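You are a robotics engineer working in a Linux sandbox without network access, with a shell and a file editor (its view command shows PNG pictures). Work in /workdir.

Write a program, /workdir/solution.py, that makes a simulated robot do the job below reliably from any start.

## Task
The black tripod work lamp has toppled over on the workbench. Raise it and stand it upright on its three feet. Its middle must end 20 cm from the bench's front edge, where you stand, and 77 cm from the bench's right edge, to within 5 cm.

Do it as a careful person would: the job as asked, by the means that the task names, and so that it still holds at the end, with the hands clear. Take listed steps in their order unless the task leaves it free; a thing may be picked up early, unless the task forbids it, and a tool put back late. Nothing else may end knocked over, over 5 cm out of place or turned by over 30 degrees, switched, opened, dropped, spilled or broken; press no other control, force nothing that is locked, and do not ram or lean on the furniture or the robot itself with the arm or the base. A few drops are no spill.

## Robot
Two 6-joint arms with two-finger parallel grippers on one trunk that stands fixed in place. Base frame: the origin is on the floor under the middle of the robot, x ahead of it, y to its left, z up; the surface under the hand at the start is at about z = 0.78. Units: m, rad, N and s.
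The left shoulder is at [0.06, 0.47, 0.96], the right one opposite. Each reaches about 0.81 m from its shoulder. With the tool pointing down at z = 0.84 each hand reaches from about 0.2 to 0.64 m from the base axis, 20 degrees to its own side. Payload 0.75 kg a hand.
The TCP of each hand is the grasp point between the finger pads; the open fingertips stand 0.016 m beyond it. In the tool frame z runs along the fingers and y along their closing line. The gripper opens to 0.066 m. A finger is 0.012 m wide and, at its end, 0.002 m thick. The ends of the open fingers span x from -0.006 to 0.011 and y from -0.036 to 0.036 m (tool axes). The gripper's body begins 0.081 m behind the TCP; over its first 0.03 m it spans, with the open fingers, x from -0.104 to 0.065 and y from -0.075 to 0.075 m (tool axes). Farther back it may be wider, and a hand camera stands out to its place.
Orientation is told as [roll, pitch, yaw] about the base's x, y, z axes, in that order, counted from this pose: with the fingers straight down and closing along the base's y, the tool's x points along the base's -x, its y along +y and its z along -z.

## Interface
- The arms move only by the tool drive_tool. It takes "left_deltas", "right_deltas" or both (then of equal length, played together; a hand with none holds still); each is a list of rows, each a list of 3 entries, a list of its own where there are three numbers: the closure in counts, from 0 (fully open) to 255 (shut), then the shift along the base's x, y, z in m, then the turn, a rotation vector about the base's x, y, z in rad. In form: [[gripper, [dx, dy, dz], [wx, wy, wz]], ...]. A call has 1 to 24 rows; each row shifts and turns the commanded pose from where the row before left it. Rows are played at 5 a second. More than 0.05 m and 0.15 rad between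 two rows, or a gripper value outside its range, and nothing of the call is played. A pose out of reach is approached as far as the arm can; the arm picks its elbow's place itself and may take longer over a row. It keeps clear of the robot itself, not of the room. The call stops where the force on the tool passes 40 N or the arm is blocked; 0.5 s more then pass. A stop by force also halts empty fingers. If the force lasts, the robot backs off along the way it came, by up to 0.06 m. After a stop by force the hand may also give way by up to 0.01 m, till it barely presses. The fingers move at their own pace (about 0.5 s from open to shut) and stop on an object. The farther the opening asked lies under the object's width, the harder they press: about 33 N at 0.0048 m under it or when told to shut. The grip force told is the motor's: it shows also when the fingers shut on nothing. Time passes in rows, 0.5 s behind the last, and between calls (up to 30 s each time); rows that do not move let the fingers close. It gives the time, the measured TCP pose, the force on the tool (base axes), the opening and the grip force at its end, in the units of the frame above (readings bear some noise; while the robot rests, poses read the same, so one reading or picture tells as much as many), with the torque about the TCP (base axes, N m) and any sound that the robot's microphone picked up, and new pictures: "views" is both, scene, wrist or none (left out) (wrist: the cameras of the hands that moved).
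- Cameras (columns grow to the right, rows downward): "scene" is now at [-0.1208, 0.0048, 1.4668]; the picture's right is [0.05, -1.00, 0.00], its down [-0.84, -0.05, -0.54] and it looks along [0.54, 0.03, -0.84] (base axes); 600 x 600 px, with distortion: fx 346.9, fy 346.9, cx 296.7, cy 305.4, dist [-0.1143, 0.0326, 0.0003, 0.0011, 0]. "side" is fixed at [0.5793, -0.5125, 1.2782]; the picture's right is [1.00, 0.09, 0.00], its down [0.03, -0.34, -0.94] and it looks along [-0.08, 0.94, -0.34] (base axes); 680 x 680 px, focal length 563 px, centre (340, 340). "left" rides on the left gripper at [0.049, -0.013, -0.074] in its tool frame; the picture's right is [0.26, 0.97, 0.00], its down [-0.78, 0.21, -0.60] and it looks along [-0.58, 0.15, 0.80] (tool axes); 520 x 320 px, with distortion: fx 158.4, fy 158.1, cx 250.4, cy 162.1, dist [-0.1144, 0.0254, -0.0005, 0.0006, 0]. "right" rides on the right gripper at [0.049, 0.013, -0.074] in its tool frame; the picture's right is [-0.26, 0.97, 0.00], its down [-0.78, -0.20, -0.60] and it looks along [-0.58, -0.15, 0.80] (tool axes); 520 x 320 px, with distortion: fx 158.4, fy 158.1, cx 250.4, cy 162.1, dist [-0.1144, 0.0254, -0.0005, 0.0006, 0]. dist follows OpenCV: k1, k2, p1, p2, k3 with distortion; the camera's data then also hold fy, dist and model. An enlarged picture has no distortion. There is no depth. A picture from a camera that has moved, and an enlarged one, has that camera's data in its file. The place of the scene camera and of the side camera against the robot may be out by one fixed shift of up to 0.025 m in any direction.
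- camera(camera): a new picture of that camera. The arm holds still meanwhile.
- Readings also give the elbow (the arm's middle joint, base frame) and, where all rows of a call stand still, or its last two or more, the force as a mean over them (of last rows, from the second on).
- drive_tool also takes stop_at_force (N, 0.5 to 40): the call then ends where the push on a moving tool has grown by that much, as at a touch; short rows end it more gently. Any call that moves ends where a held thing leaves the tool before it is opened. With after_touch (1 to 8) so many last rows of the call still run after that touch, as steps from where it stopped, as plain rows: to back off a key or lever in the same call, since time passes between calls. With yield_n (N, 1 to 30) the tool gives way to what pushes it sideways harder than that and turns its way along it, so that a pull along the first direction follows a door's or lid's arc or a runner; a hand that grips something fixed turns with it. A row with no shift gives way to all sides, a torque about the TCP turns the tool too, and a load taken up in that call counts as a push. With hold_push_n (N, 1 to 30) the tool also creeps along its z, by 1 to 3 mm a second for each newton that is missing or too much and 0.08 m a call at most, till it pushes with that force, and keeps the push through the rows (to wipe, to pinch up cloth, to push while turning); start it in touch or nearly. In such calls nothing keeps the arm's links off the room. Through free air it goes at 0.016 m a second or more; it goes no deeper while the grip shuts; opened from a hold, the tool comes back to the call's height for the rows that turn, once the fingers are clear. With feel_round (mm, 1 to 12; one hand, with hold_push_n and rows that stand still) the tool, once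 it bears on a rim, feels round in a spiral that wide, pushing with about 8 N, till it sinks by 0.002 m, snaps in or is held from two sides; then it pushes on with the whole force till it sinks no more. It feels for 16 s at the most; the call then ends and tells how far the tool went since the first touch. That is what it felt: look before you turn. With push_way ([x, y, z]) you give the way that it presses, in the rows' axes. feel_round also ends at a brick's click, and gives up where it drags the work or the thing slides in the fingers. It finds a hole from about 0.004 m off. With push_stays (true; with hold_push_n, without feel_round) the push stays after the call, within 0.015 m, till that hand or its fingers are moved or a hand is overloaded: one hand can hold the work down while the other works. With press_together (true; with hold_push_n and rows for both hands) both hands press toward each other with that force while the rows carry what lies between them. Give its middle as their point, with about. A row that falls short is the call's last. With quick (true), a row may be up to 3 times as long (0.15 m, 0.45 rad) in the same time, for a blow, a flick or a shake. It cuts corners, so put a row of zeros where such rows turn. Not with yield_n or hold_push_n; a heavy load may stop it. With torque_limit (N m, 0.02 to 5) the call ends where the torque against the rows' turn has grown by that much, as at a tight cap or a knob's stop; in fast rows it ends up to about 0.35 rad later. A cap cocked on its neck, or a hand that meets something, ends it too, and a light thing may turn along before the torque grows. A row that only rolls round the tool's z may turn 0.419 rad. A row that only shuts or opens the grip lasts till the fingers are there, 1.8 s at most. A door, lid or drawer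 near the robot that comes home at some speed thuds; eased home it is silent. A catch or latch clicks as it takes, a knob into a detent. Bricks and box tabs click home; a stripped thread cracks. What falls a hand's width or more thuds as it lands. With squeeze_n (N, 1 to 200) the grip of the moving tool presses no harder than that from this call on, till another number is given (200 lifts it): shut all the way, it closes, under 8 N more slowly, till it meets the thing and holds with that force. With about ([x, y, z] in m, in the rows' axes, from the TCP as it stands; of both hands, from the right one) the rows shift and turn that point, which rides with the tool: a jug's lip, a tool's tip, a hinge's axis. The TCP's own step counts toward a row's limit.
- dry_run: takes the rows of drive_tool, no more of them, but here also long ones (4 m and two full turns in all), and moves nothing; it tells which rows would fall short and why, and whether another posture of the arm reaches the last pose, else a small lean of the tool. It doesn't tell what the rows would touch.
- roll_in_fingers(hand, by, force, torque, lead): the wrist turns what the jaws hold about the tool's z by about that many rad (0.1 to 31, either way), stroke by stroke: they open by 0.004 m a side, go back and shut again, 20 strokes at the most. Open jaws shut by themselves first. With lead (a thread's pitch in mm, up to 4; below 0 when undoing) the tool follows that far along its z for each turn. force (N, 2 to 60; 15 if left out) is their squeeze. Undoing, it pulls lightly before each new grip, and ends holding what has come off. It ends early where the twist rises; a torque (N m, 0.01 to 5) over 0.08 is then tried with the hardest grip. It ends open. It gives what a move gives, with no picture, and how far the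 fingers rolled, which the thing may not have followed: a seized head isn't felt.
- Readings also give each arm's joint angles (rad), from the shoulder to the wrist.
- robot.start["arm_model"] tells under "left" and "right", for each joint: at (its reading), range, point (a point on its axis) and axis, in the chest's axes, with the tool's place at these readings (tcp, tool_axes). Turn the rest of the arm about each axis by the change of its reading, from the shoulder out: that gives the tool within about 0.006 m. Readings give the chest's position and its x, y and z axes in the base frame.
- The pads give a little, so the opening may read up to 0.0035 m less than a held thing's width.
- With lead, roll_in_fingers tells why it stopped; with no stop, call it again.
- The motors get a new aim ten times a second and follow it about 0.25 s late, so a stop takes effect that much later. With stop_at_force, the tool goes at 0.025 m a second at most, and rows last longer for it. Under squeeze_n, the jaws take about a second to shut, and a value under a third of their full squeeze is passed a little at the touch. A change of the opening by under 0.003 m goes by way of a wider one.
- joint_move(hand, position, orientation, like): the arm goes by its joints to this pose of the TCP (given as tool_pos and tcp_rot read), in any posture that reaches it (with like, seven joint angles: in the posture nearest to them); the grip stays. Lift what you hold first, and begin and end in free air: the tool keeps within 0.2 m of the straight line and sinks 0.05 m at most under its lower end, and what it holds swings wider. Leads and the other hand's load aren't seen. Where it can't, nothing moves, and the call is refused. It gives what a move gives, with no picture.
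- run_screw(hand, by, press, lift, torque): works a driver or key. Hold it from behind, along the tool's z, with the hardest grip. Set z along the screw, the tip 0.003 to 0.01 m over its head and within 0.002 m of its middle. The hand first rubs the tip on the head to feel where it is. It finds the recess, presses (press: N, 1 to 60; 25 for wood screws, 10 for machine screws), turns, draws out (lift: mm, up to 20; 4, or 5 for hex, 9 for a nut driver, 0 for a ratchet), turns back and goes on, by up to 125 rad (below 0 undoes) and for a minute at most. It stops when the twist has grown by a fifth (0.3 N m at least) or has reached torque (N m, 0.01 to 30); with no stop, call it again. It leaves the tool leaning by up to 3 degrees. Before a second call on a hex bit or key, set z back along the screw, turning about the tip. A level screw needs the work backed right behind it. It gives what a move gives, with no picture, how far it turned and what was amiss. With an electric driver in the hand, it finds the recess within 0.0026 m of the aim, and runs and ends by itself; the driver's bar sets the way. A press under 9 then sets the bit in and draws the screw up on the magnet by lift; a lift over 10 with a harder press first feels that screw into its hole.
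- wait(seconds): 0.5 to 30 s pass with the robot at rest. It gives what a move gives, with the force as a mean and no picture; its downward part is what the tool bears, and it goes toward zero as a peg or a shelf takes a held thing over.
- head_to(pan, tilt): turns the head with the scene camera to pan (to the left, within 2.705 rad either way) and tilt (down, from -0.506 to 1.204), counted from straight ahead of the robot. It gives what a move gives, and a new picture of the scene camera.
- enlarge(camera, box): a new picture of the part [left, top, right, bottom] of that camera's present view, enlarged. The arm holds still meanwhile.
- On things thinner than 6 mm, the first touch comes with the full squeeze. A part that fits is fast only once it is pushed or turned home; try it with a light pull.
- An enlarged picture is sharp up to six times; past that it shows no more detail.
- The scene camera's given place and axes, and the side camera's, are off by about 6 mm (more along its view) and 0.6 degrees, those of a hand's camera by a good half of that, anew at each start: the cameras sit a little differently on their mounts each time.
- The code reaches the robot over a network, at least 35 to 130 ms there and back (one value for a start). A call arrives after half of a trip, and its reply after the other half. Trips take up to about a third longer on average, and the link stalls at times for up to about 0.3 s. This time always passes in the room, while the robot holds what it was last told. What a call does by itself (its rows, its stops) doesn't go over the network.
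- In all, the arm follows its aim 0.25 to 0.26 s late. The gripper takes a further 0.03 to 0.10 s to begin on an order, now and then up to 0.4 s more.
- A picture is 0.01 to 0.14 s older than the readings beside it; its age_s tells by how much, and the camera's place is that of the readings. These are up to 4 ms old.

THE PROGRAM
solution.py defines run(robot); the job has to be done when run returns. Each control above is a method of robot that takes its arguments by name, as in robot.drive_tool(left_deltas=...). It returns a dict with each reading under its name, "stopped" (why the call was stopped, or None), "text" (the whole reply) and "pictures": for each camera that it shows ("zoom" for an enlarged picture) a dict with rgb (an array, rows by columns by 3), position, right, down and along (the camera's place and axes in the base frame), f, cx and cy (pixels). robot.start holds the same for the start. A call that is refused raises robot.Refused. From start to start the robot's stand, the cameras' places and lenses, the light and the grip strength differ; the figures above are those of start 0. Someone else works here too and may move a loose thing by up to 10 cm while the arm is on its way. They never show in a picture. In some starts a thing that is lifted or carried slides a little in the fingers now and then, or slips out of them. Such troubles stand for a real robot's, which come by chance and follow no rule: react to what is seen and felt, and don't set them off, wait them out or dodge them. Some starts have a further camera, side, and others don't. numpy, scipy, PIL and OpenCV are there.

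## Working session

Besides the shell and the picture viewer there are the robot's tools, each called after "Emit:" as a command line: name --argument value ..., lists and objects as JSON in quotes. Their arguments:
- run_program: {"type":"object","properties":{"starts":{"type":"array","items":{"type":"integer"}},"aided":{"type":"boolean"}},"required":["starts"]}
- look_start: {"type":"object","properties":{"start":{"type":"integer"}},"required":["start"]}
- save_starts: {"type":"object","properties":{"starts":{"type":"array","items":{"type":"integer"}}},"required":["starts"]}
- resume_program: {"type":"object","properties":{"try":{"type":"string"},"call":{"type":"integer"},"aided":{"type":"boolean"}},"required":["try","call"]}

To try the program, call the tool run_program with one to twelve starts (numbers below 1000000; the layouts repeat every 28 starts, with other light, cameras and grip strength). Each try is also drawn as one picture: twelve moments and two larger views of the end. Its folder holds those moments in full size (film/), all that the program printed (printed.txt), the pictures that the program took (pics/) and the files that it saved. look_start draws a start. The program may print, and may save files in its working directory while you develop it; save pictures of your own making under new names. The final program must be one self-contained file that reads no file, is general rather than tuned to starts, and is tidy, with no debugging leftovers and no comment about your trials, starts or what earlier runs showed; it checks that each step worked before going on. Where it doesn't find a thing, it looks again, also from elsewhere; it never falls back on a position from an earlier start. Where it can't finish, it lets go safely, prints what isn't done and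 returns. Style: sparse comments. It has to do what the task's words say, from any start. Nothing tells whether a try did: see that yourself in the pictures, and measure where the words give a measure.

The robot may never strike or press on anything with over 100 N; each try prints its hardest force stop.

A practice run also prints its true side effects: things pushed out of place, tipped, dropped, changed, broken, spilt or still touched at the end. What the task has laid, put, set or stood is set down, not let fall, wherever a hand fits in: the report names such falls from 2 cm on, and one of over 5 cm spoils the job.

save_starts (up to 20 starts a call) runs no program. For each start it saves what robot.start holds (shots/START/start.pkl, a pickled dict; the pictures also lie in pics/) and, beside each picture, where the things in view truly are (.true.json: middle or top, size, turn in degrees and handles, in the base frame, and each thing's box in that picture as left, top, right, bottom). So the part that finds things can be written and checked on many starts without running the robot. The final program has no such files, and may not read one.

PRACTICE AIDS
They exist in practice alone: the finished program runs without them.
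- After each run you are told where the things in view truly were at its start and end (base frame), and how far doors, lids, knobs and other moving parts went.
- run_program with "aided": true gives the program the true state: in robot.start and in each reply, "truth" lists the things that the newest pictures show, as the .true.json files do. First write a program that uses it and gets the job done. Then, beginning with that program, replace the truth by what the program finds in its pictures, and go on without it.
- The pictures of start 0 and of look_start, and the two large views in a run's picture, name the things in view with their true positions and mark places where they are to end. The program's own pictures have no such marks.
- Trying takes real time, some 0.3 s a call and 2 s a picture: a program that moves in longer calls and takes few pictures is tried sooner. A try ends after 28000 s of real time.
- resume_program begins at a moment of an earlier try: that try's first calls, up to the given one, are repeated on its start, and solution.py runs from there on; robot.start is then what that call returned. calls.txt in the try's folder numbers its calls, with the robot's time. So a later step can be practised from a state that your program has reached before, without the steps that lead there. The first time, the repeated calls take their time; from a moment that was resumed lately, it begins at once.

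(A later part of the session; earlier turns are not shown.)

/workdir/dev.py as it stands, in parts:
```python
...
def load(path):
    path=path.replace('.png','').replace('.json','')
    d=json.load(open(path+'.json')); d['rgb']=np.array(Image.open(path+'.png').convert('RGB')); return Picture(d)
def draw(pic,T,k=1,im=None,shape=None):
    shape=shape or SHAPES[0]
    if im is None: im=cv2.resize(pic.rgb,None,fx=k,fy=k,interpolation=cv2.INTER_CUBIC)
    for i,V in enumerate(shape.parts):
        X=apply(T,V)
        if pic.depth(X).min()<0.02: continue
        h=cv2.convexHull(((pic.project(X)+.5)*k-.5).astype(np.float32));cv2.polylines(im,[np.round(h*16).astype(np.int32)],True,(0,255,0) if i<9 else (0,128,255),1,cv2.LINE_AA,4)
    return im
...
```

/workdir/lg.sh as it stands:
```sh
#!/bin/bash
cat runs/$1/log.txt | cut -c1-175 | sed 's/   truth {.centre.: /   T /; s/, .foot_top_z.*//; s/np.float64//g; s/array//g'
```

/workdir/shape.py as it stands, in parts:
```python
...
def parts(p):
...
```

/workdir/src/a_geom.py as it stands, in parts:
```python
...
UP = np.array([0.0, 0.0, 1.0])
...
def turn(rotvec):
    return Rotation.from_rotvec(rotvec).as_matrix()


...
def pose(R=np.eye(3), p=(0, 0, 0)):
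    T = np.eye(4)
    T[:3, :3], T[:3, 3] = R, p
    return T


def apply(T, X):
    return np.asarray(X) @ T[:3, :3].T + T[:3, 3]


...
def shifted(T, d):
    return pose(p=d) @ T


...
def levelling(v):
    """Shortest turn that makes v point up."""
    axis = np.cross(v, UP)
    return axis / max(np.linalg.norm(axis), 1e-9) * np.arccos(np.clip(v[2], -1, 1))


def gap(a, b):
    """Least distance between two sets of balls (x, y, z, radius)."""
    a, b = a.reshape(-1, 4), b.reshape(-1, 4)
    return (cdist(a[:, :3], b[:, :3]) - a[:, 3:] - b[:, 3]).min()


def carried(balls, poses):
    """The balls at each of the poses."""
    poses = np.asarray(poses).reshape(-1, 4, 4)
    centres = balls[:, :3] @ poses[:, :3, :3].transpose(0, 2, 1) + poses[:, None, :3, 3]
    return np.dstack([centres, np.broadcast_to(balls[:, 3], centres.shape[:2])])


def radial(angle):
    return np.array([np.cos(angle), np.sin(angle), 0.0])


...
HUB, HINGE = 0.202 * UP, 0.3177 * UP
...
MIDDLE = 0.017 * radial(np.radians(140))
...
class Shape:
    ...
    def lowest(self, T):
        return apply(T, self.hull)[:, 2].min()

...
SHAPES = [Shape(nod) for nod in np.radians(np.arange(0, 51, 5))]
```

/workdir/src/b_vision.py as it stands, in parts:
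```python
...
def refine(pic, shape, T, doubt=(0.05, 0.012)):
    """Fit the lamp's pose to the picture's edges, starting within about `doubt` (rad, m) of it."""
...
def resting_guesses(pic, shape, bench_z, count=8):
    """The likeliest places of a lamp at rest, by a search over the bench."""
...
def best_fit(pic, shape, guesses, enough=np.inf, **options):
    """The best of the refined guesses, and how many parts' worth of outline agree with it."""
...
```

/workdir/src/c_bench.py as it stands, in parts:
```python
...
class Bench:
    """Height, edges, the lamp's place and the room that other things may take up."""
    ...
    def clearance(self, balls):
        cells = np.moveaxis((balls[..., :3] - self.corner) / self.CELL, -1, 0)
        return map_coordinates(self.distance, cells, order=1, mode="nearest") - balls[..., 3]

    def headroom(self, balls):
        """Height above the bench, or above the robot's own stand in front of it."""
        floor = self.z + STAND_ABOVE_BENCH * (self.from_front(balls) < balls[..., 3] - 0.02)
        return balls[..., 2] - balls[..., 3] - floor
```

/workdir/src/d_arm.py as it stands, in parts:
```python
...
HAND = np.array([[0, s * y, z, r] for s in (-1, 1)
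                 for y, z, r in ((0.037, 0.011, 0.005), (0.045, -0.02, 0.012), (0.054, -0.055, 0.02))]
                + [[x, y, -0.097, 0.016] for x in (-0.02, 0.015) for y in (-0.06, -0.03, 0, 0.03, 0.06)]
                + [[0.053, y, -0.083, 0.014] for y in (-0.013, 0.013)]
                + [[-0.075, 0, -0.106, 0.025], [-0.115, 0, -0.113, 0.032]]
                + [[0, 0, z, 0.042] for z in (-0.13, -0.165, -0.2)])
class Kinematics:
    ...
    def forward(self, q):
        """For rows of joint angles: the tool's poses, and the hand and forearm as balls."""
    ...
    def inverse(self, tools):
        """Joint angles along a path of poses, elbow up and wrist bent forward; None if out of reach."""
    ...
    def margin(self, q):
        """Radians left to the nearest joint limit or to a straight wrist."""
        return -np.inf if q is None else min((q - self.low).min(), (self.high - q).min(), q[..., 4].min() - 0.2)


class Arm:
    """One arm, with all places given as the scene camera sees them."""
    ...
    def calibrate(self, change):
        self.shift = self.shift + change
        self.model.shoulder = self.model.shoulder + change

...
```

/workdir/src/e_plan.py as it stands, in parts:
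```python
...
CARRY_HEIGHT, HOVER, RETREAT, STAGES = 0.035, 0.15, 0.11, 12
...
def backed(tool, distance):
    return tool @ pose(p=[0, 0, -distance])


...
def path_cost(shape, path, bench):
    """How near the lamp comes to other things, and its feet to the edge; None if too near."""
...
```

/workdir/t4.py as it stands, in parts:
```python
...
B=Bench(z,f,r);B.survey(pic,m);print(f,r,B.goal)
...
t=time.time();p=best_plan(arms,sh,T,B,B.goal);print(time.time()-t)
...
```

View /workdir/runs/010_start3/film.png

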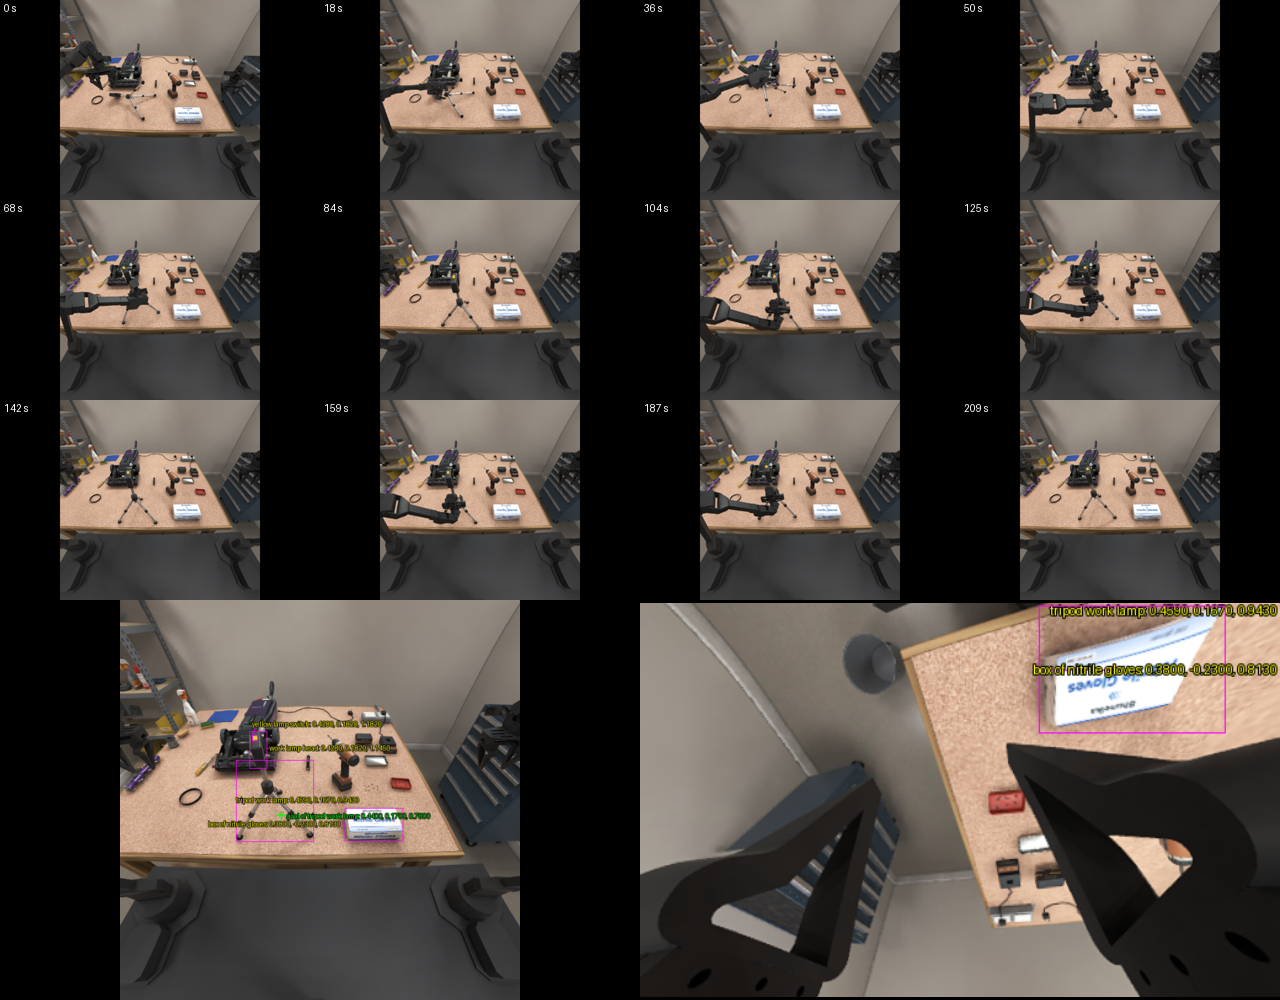

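```bash
cd /workdir && cat > t5.py <<'E'
from dev import *
sh=SHAPES[0]
ims=[]
for r in ('010_start5','010_start3','010_start6','010_start8'):
    pic=load(f'runs/{r}/pics/003_scene');T,sc=best_fit(pic,sh,resting_guesses(pic,sh,0.78));z=load(f'runs/{r}/pics/004_zoom');T=refine(z,sh,T)
    w=load(sorted(glob.glob(f'runs/{r}/pics/*_left.png'))[1]);w.position[2]+=sh.lowest(T)-0.78
    ims.append(draw(w,T,1.7))
Image.fromarray(np.vstack([np.hstack(ims[:2]),np.hstack(ims[2:])])).save('v/a.png')
E
python t5.py; for s in 6 8; do ./lg.sh 010_start$s | grep -E "wrist|TROUBLE|^look|T \[" | head -12;echo; done
```

```text
   T [0.575, 0.244, 0.856], 'yaw': 1.0, 'tilt': 98
look [1.  0.8 1.  0.4 0.8 1.  1.  0.4 0.6] 7.0 hub [0.563 0.313 0.86 ] lean 97.6 yaw 73.0 nod 0.0 low 0.7869
 wrist [0.  0.  0.  0.  0.  0.6 1.  1.  1. ] 3.6 off [ 24.  11. 172.] [-1.  3. -1.]
 wrist [0.  0.  0.  0.  0.  0.9 1.  0.7 1. ] 3.5 off [-0. -9. 87.] [ 1. -0.  0.]
 wrist [0.  0.  0.  0.  0.  0.4 1.  0.1 0.8] 2.3 off [-2. -5. 43.] [ 1. -0.  1.]
 wrist [0.  0.  0.  0.  0.  0.  0.9 0.1 0.6] 1.6 off [-2. -1. 15.] [-0.  0. -0.]
 wrist [0.  0.  0.  0.  0.  0.  0.7 0.3 0.7] 1.6 off [-2. -1.  0.] [ 0.  0. -0.]
   T [0.573, 0.245, 0.856], 'yaw': 2.0, 'tilt': 98
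look [1.  0.8 0.9 0.5 0.6 1.  0.4 0.1 0.4] 5.9 hub [0.561 0.313 0.86 ] lean 97.7 yaw 73.0 nod 0.0 low 0.7871
   T [0.564, 0.247, 0.861], 'yaw': 0.0, 'tilt': 97
   T [0.567, 0.247, 0.899], 'yaw': 0.0, 'tilt': 97
   T [0.568, 0.248, 0.959], 'yaw': -56.0, 'tilt': 74

   T [0.575, 0.194, 0.856], 'yaw': 1.0, 'tilt': 98
look [1.  0.8 0.7 0.5 0.8 1.  1.  0.6 0.6] 7.1 hub [0.544 0.253 0.863] lean 97.3 yaw 72.0 nod 0.0 low 0.7875
 wrist [0.  0.  0.  0.  0.  0.4 1.  1.  1. ] 3.4 off [ 17. -16. 167.] [ 3.  3. -3.]
 wrist [0.  0.  0.  0.  0.  0.9 1.  0.4 0.9] 3.2 off [-1. -9. 84.] [1. 1. 0.]
 wrist [0.  0.  0.  0.  0.  0.5 1.  0.1 0.8] 2.4 off [-3.  1. 45.] [ 0. -0.  0.]
 wrist [0.  0.  0.  0.  0.  0.  0.9 0.1 0.7] 1.7 off [ 1.  0. 16.] [-0.  0.  0.]
 wrist [0.  0.  0.  0.  0.  0.  0.8 0.1 0.8] 1.7 off [-0.  0.  0.] [ 0. -0. -0.]
   T [0.577, 0.193, 0.856], 'yaw': 1.0, 'tilt': 98
look [1.  0.8 0.9 0.5 0.8 1.  0.4 0.  0.4] 5.8 hub [0.546 0.253 0.863] lean 97.3 yaw 72.0 nod 0.0 low 0.7874
   T [0.571, 0.197, 0.859], 'yaw': 0.0, 'tilt': 98
   T [0.574, 0.196, 0.897], 'yaw': 0.0, 'tilt': 98
   T [0.57, 0.205, 0.963], 'yaw': -57.0, 'tilt': 74
Traceback (most recent call last):
  File "/workdir/t5.py", line 5, in <module>
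    pic=load(f'runs/{r}/pics/003_scene');T,sc=best_fit(pic,sh,resting_guesses(pic,sh,0.78));z=load(f'runs/{r}/pics/004_zoom');T=refine(z,sh,T)
  File "/workdir/dev.py", line 7, in load
    d=json.load(open(path+'.json')); d['rgb']=np.array(Image.open(path+'.png').convert('RGB')); return Picture(d)
                ~~~~^^^^^^^^^^^^^^
FileNotFoundError: [Errno 2] No such file or directory: 'runs/010_start8/pics/003_scene.json'
```

View /workdir/v/a.png

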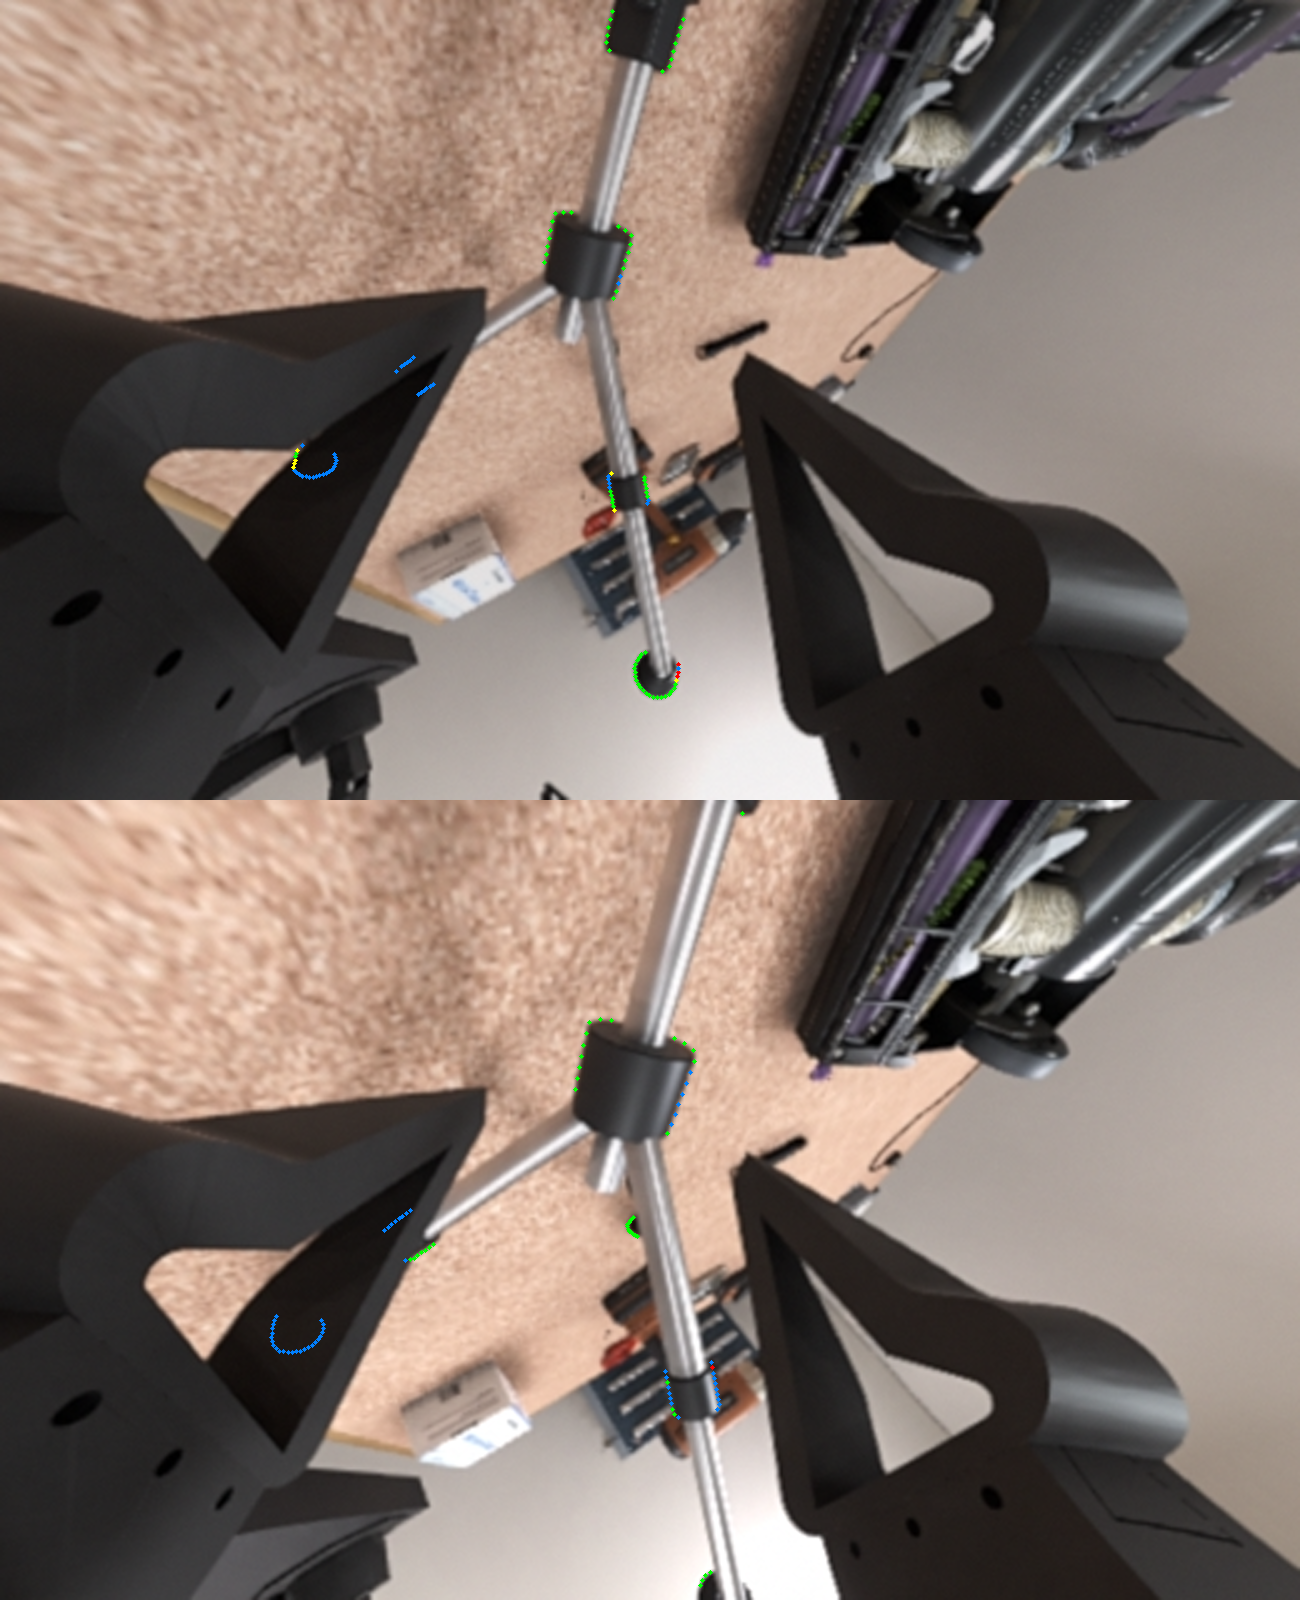

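```bash
cd /workdir && cat > t5.py <<'E'
from dev import *
sh=SHAPES[0]
ims=[]
for r in ('010_start5','010_start3','010_start6','010_start8'):
    pic=load(sorted(glob.glob(f'runs/{r}/pics/*_scene.png'))[1]);T,sc=best_fit(pic,sh,resting_guesses(pic,sh,0.78));z=load(sorted(glob.glob(f'runs/{r}/pics/*_zoom.png'))[0]);T=refine(z,sh,T)
    w=load(sorted(glob.glob(f'runs/{r}/pics/*_left.png'))[1]);w.position[2]+=sh.lowest(T)-0.78
    ims.append(draw(w,T,1.5))
Image.fromarray(np.vstack([np.hstack(ims[:2]),np.hstack(ims[2:])])).save('v/a.png')
E
python t5.py
```

```text
(no output)
```

View /workdir/v/a.png

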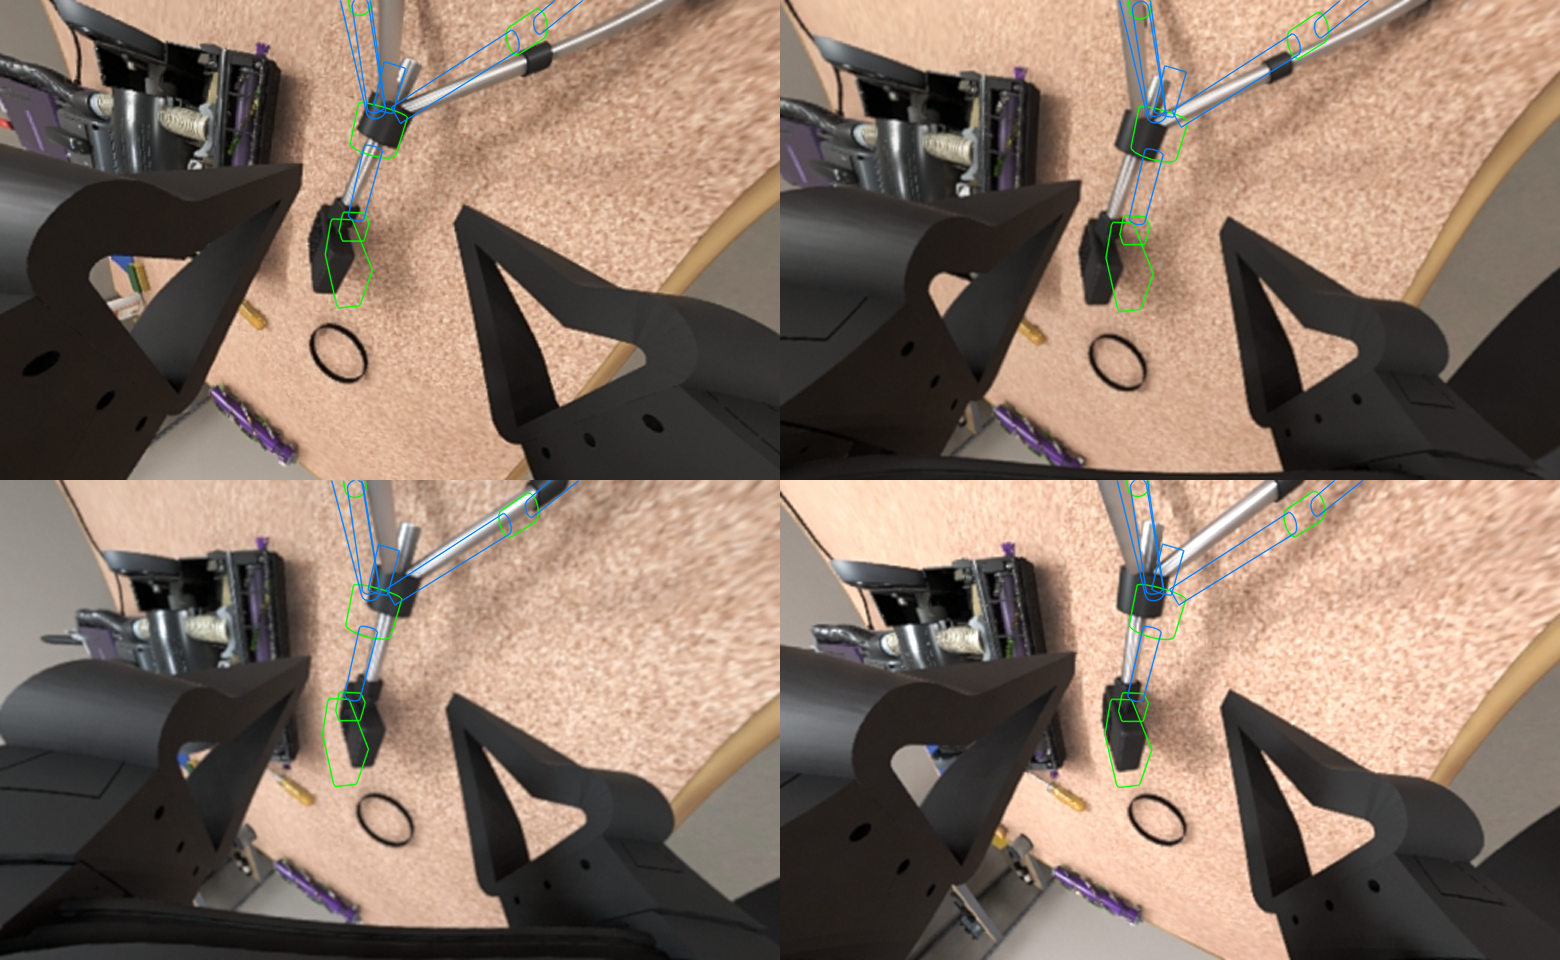

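```bash
cd /workdir && for s in 2 4 6 7 8; do echo "== $s"; ./lg.sh 010_start$s | grep -E " T \[|TROUBLE|^  t .* l " | sed -E 's/^  t ([0-9.]+) l .* w (0\.[0-9]+) .*/w\2/; s/   T //; s/.yaw.: //; s/.tilt.: //' | uniq | head -48 | tr '\n' ' '; echo; done
```

```text
== 2
w0.0659 [0.575, 0.194, 0.856], 1.0, 98 w0.0659 w0.0407 [0.576, 0.194, 0.856], 1.0, 98 w0.0403 [0.569, 0.196, 0.859], 1.0, 98 w0.0403 [0.571, 0.195, 0.897], 0.0, 98 w0.0403 [0.566, 0.205, 0.958], -55.0, 74 w0.0403 [0.541, 0.192, 1.002], -82.0, 49 w0.0403 [0.503, 0.164, 1.025], -92.0, 25 w0.0403 [0.461, 0.124, 0.975], -95.0, 1 w0.0403 [0.461, 0.123, 0.964], -95.0, 1 w0.0403 [0.458, 0.134, 0.968], -93.0, 4 w0.0403 [0.464, 0.142, 0.968], -93.0, 7 w0.0403 [0.465, 0.145, 0.946], -92.0, 3 w0.0403 [0.464, 0.142, 0.949], -93.0, 6 w0.0399 [0.464, 0.143, 0.964], -92.0, 7 w0.0399 w0.0401 [0.464, 0.146, 0.947], -91.0, 4 w0.066 [0.459, 0.148, 0.943], -88.0, 0 w0.066 TROUBLE the lamp is no longer where it was w0.066 [0.459, 0.148, 0.943], -88.0, 0 w0.066 TROUBLE the lamp is no longer where it was w0.066 [0.459, 0.148, 0.943], -88.0, 0 w0.066 TROUBLE the lamp is no longer where it was w0.066 [0.459, 0.148, 0.943], -88.0, 0 w0.066 TROUBLE the lamp is no longer where it was 
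== 4
w0.066 [0.525, 0.194, 0.856], 1.0, 98 w0.066 w0.0406 [0.523, 0.195, 0.856], 1.0, 98 w0.0401 [0.514, 0.196, 0.863], -1.0, 97 w0.0401 [0.516, 0.194, 0.899], -1.0, 97 w0.0401 [0.512, 0.201, 0.958], -55.0, 74 w0.0401 [0.485, 0.19, 1.008], -83.0, 49 w0.0401 [0.445, 0.158, 1.011], -92.0, 25 w0.0401 [0.402, 0.118, 0.978], -96.0, 1 w0.0401 [0.389, 0.104, 0.961], -102.0, 5 w0.0401 [0.398, 0.119, 0.982], -96.0, 2 w0.0401 [0.4, 0.118, 0.967], -95.0, 0 w0.0401 w0.0403 [0.402, 0.115, 0.943], -95.0, 0 w0.0659 [0.402, 0.115, 0.943], -95.0, 0 
== 6
w0.0659 [0.575, 0.244, 0.856], 1.0, 98 w0.0659 w0.0389 [0.573, 0.245, 0.856], 2.0, 98 w0.0387 [0.564, 0.247, 0.861], 0.0, 97 w0.0387 [0.567, 0.247, 0.899], 0.0, 97 w0.0387 [0.568, 0.248, 0.959], -56.0, 74 w0.0387 [0.54, 0.231, 1.002], -83.0, 49 w0.0387 [0.501, 0.203, 1.029], -93.0, 26 w0.0387 [0.451, 0.143, 0.963], -99.0, 3 w0.0387 [0.448, 0.138, 0.951], -100.0, 2 w0.0387 w0.0389 w0.0391 [0.447, 0.13, 0.943], -102.0, 0 w0.0659 [0.447, 0.13, 0.943], -102.0, 0 w0.0659 w0.0383 [0.447, 0.132, 0.943], -102.0, 0 TROUBLE the lamp is no longer where it was w0.0653 [0.447, 0.132, 0.943], -102.0, 0 w0.0653 w0.0385 [0.445, 0.136, 0.943], -102.0, 0 w0.0383 [0.446, 0.138, 0.96], -102.0, 2 w0.0383 [0.447, 0.137, 0.986], -102.0, 2 w0.0383 [0.45, 0.139, 0.983], -102.0, 1 w0.0383 [0.452, 0.147, 0.976], -102.0, 1 w0.0383 [0.455, 0.156, 0.972], -102.0, 1 w0.0383 [0.458, 0.165, 0.978], -102.0, 1 w0.0383 [0.457, 0.166, 0.977], -102.0, 2 
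== 7
w0.066 [0.525, 0.194, 0.856], 1.0, 98 w0.066 w0.039 [0.526, 0.194, 0.856], 1.0, 98 w0.0389 [0.519, 0.196, 0.867], -1.0, 97 w0.0389 [0.522, 0.196, 0.899], -1.0, 97 w0.0389 [0.516, 0.204, 0.959], -57.0, 73 w0.0389 [0.487, 0.188, 1.007], -83.0, 49 w0.0389 [0.449, 0.157, 1.017], -93.0, 25 w0.0389 [0.402, 0.117, 0.978], -96.0, 1 w0.0389 [0.4, 0.112, 0.969], -95.0, 1 w0.0389 w0.039 [0.404, 0.111, 0.943], -95.0, 0 w0.0659 [0.405, 0.111, 0.943], -95.0, 0 
== 8
w0.0663 [0.575, 0.194, 0.856], 1.0, 98 w0.0663 w0.0397 [0.577, 0.193, 0.856], 1.0, 98 w0.0397 [0.571, 0.197, 0.859], 0.0, 98 w0.0397 [0.574, 0.196, 0.897], 0.0, 98 w0.0397 [0.57, 0.205, 0.963], -57.0, 74 w0.0397 [0.544, 0.194, 1.005], -84.0, 49 w0.0397 [0.504, 0.164, 1.028], -94.0, 26 w0.0397 [0.458, 0.126, 0.978], -95.0, 1 w0.0397 [0.454, 0.122, 0.976], -96.0, 0 w0.0397 [0.462, 0.128, 0.98], -96.0, 7 w0.0397 w0.0401 [0.461, 0.129, 0.946], -95.0, 3 w0.066 [0.456, 0.135, 0.943], -95.0, 0 w0.066 TROUBLE the lamp is no longer where it was w0.066 [0.456, 0.135, 0.943], -95.0, 0 
```

```bash
cd /workdir && python t4.py >/dev/null && cat > t7.py <<'E'
from dev import *
class R: start=pickle.load(open('shots/3/start.pkl','rb'))
arms=[Arm(R,'left'),Arm(R,'right')];sh=SHAPES[0]
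z,f,r,D,T=pickle.load(open('bench0.pkl','rb'));B=Bench(z,f,r);B.distance=D
for a in arms: a.calibrate([0.0,0.0,-0.006])
eye=np.array([-0.12,0,1.467])
def rp(shape, lamp, bench, place, yaw, timing):
    tilt, path = levelling(lamp[:3, 2]), []
    end = place - (turn(yaw * UP) @ turn(tilt) @ lamp[:3, :3] @ MIDDLE)[:2]
    hub0=apply(lamp,HUB)[:2]
    for s in np.linspace(0, 1, 17):
        a,b,c=[s+k*s*(1-s) for k in timing]
        R = turn(a * yaw * UP) @ turn(b * tilt) @ lamp[:3, :3]
        T = pose(R, [*((1 - c) * hub0 + c * end-(R@HUB)[:2]), 0])
        path.append(shifted(T, (bench.z + CARRY_HEIGHT - shape.lowest(T)) * UP))
    return np.array(path)
spots=np.array([[*V.mean(0),0] for V in sh.parts[:6]])
def hidden(balls,P):
    X=apply(P,spots[:,:3]);d=X-eye;L=np.linalg.norm(d,axis=1);d/=L[:,None]
    c=balls[:,:3]-eye;t=np.clip(c@d.T,0,L);dist=np.linalg.norm(c[:,None]-t[...,None]*d,axis=2)-balls[:,3:]
    return (dist.min(0)<0.01).sum()
paths=[]
for timing in product((-1,0,1),(-1,0,1),(0,1)):
  for yaw in np.arange(-180,180,10):
    p=rp(sh,T,B,B.goal,np.radians(yaw),timing);c=path_cost(sh,p,B)
    if c is not None and B.headroom(carried(sh.balls,p)).min()>0.02: paths.append((yaw,timing,c,p))
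print(len(paths))
arm=arms[0]
for x in (-UP,UP):
  for a in (10.5,18,78,85):
   for lo,hi in ((-180,-70),(-70,50),(50,180)):
    zz=-radial(np.radians(a));G=pose(np.c_[x,np.cross(zz,x),zz],HUB+0.002*UP+0.003*zz)
    app=[backed(T@G,d) for d in (HOVER,HOVER/2,0)]
    res=[]
    for y,l,c,p in paths:
        if not lo<=y<hi: continue
        land=shifted(p[-1]@G,-CARRY_HEIGHT*UP)
        q=arm.model.inverse([*app,*(p@G),land,backed(land,RETREAT)])
        m=arm.model.margin(q)
        if m>-0.1:
            b=arm.model.forward(q)[1]
            fore=min(gap(bb[len(HAND):], l) for bb, l in zip(b[3:], carried(sh.balls, p)))
            res.append((m-0.3*c-0.3*np.abs(np.diff(q,axis=0)).max(),m,y,*l,c,B.headroom(b).min(),B.clearance(b).min(),fore,np.abs(np.diff(q,axis=0)).max(),[int(hidden(b[3+i],p[i])) for i in (0,4,8,12,16)],q))
    if res:
        res.sort(key=lambda r:-r[0])
        for r in res[:2]: print(x[2],a,np.array(r[1:-2]).round(2),r[-2],r[-1][2].round(1),r[-1][-2].round(1))
E
python t7.py
```

```text
491
-1.0 10.5 [   0.06 -120.      0.     -1.      1.      0.11    0.04    0.13    0.11    0.37] [0, 0, 0, 0, 1] [0.3 0.5 1.8 0.5 0.3 1.1] [ 0.2  0.5  1.9  1.8  1.4 -2.4]
-1.0 10.5 [   0.06 -130.      0.     -1.      1.      0.16    0.04    0.13    0.11    0.32] [0, 0, 0, 0, 0] [0.3 0.5 1.8 0.5 0.3 1.1] [ 0.2  0.6  1.7  1.6  1.5 -2.3]
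-1.0 10.5 [  0.06 -10.    -1.    -1.     0.     0.     0.04   0.13   0.11   0.27] [0, 0, 0, 0, 4] [0.3 0.5 1.8 0.5 0.3 1.1] [ 1.1  0.5  1.8 -1.6  1.5  2.3]
-1.0 10.5 [  0.06 -10.     0.    -1.     0.     0.     0.04   0.13   0.11   0.27] [0, 0, 0, 0, 4] [0.3 0.5 1.8 0.5 0.3 1.1] [ 1.1  0.5  1.8 -1.6  1.5  2.3]
-1.0 18 [   0.26 -130.      0.     -1.      1.      0.16    0.04    0.12    0.11    0.4 ] [0, 0, 0, 0, 0] [0.3 0.5 1.7 0.3 0.5 1.3] [ 0.2  0.5  1.9  1.7  1.4 -2.4]
-1.0 18 [   0.26 -140.      0.     -1.      1.      0.23    0.04    0.12    0.11    0.34] [0, 0, 0, 0, 0] [0.3 0.5 1.7 0.3 0.5 1.3] [ 0.2  0.6  1.7  1.6  1.5 -2.3]
-1.0 18 [  0.26 -10.    -1.    -1.     0.     0.     0.04   0.12   0.11   0.24] [0, 0, 0, 0, 4] [0.3 0.5 1.7 0.3 0.5 1.3] [ 1.1  0.6  1.7 -1.5  1.6  2.3]
-1.0 18 [  0.26 -10.    -1.     0.     0.     0.     0.04   0.12   0.11   0.24] [0, 0, 0, 3, 4] [0.3 0.5 1.7 0.3 0.5 1.3] [ 1.1  0.6  1.7 -1.5  1.6  2.3]
1.0 10.5 [  0.06 -10.    -1.    -1.     0.     0.    -0.     0.13   0.11   0.27] [0, 0, 1, 1, 4] [ 0.3  0.5  1.8  0.5  0.3 -2. ] [ 1.1  0.5  1.8 -1.6  1.5 -0.8]
1.0 10.5 [  0.06 -10.     0.    -1.     0.     0.    -0.     0.13   0.11   0.27] [0, 0, 1, 1, 4] [ 0.3  0.5  1.8  0.5  0.3 -2. ] [ 1.1  0.5  1.8 -1.6  1.5 -0.8]
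1.0 18 [  0.26 -10.    -1.    -1.     0.     0.    -0.     0.12   0.11   0.24] [1, 1, 2, 2, 4] [ 0.3  0.5  1.7  0.3  0.5 -1.8] [ 1.1  0.6  1.7 -1.5  1.6 -0.9]
1.0 18 [  0.26 -10.    -1.     0.     0.     0.    -0.     0.12   0.11   0.24] [1, 2, 2, 3, 4] [ 0.3  0.5  1.7  0.3  0.5 -1.8] [ 1.1  0.6  1.7 -1.5  1.6 -0.9]
```

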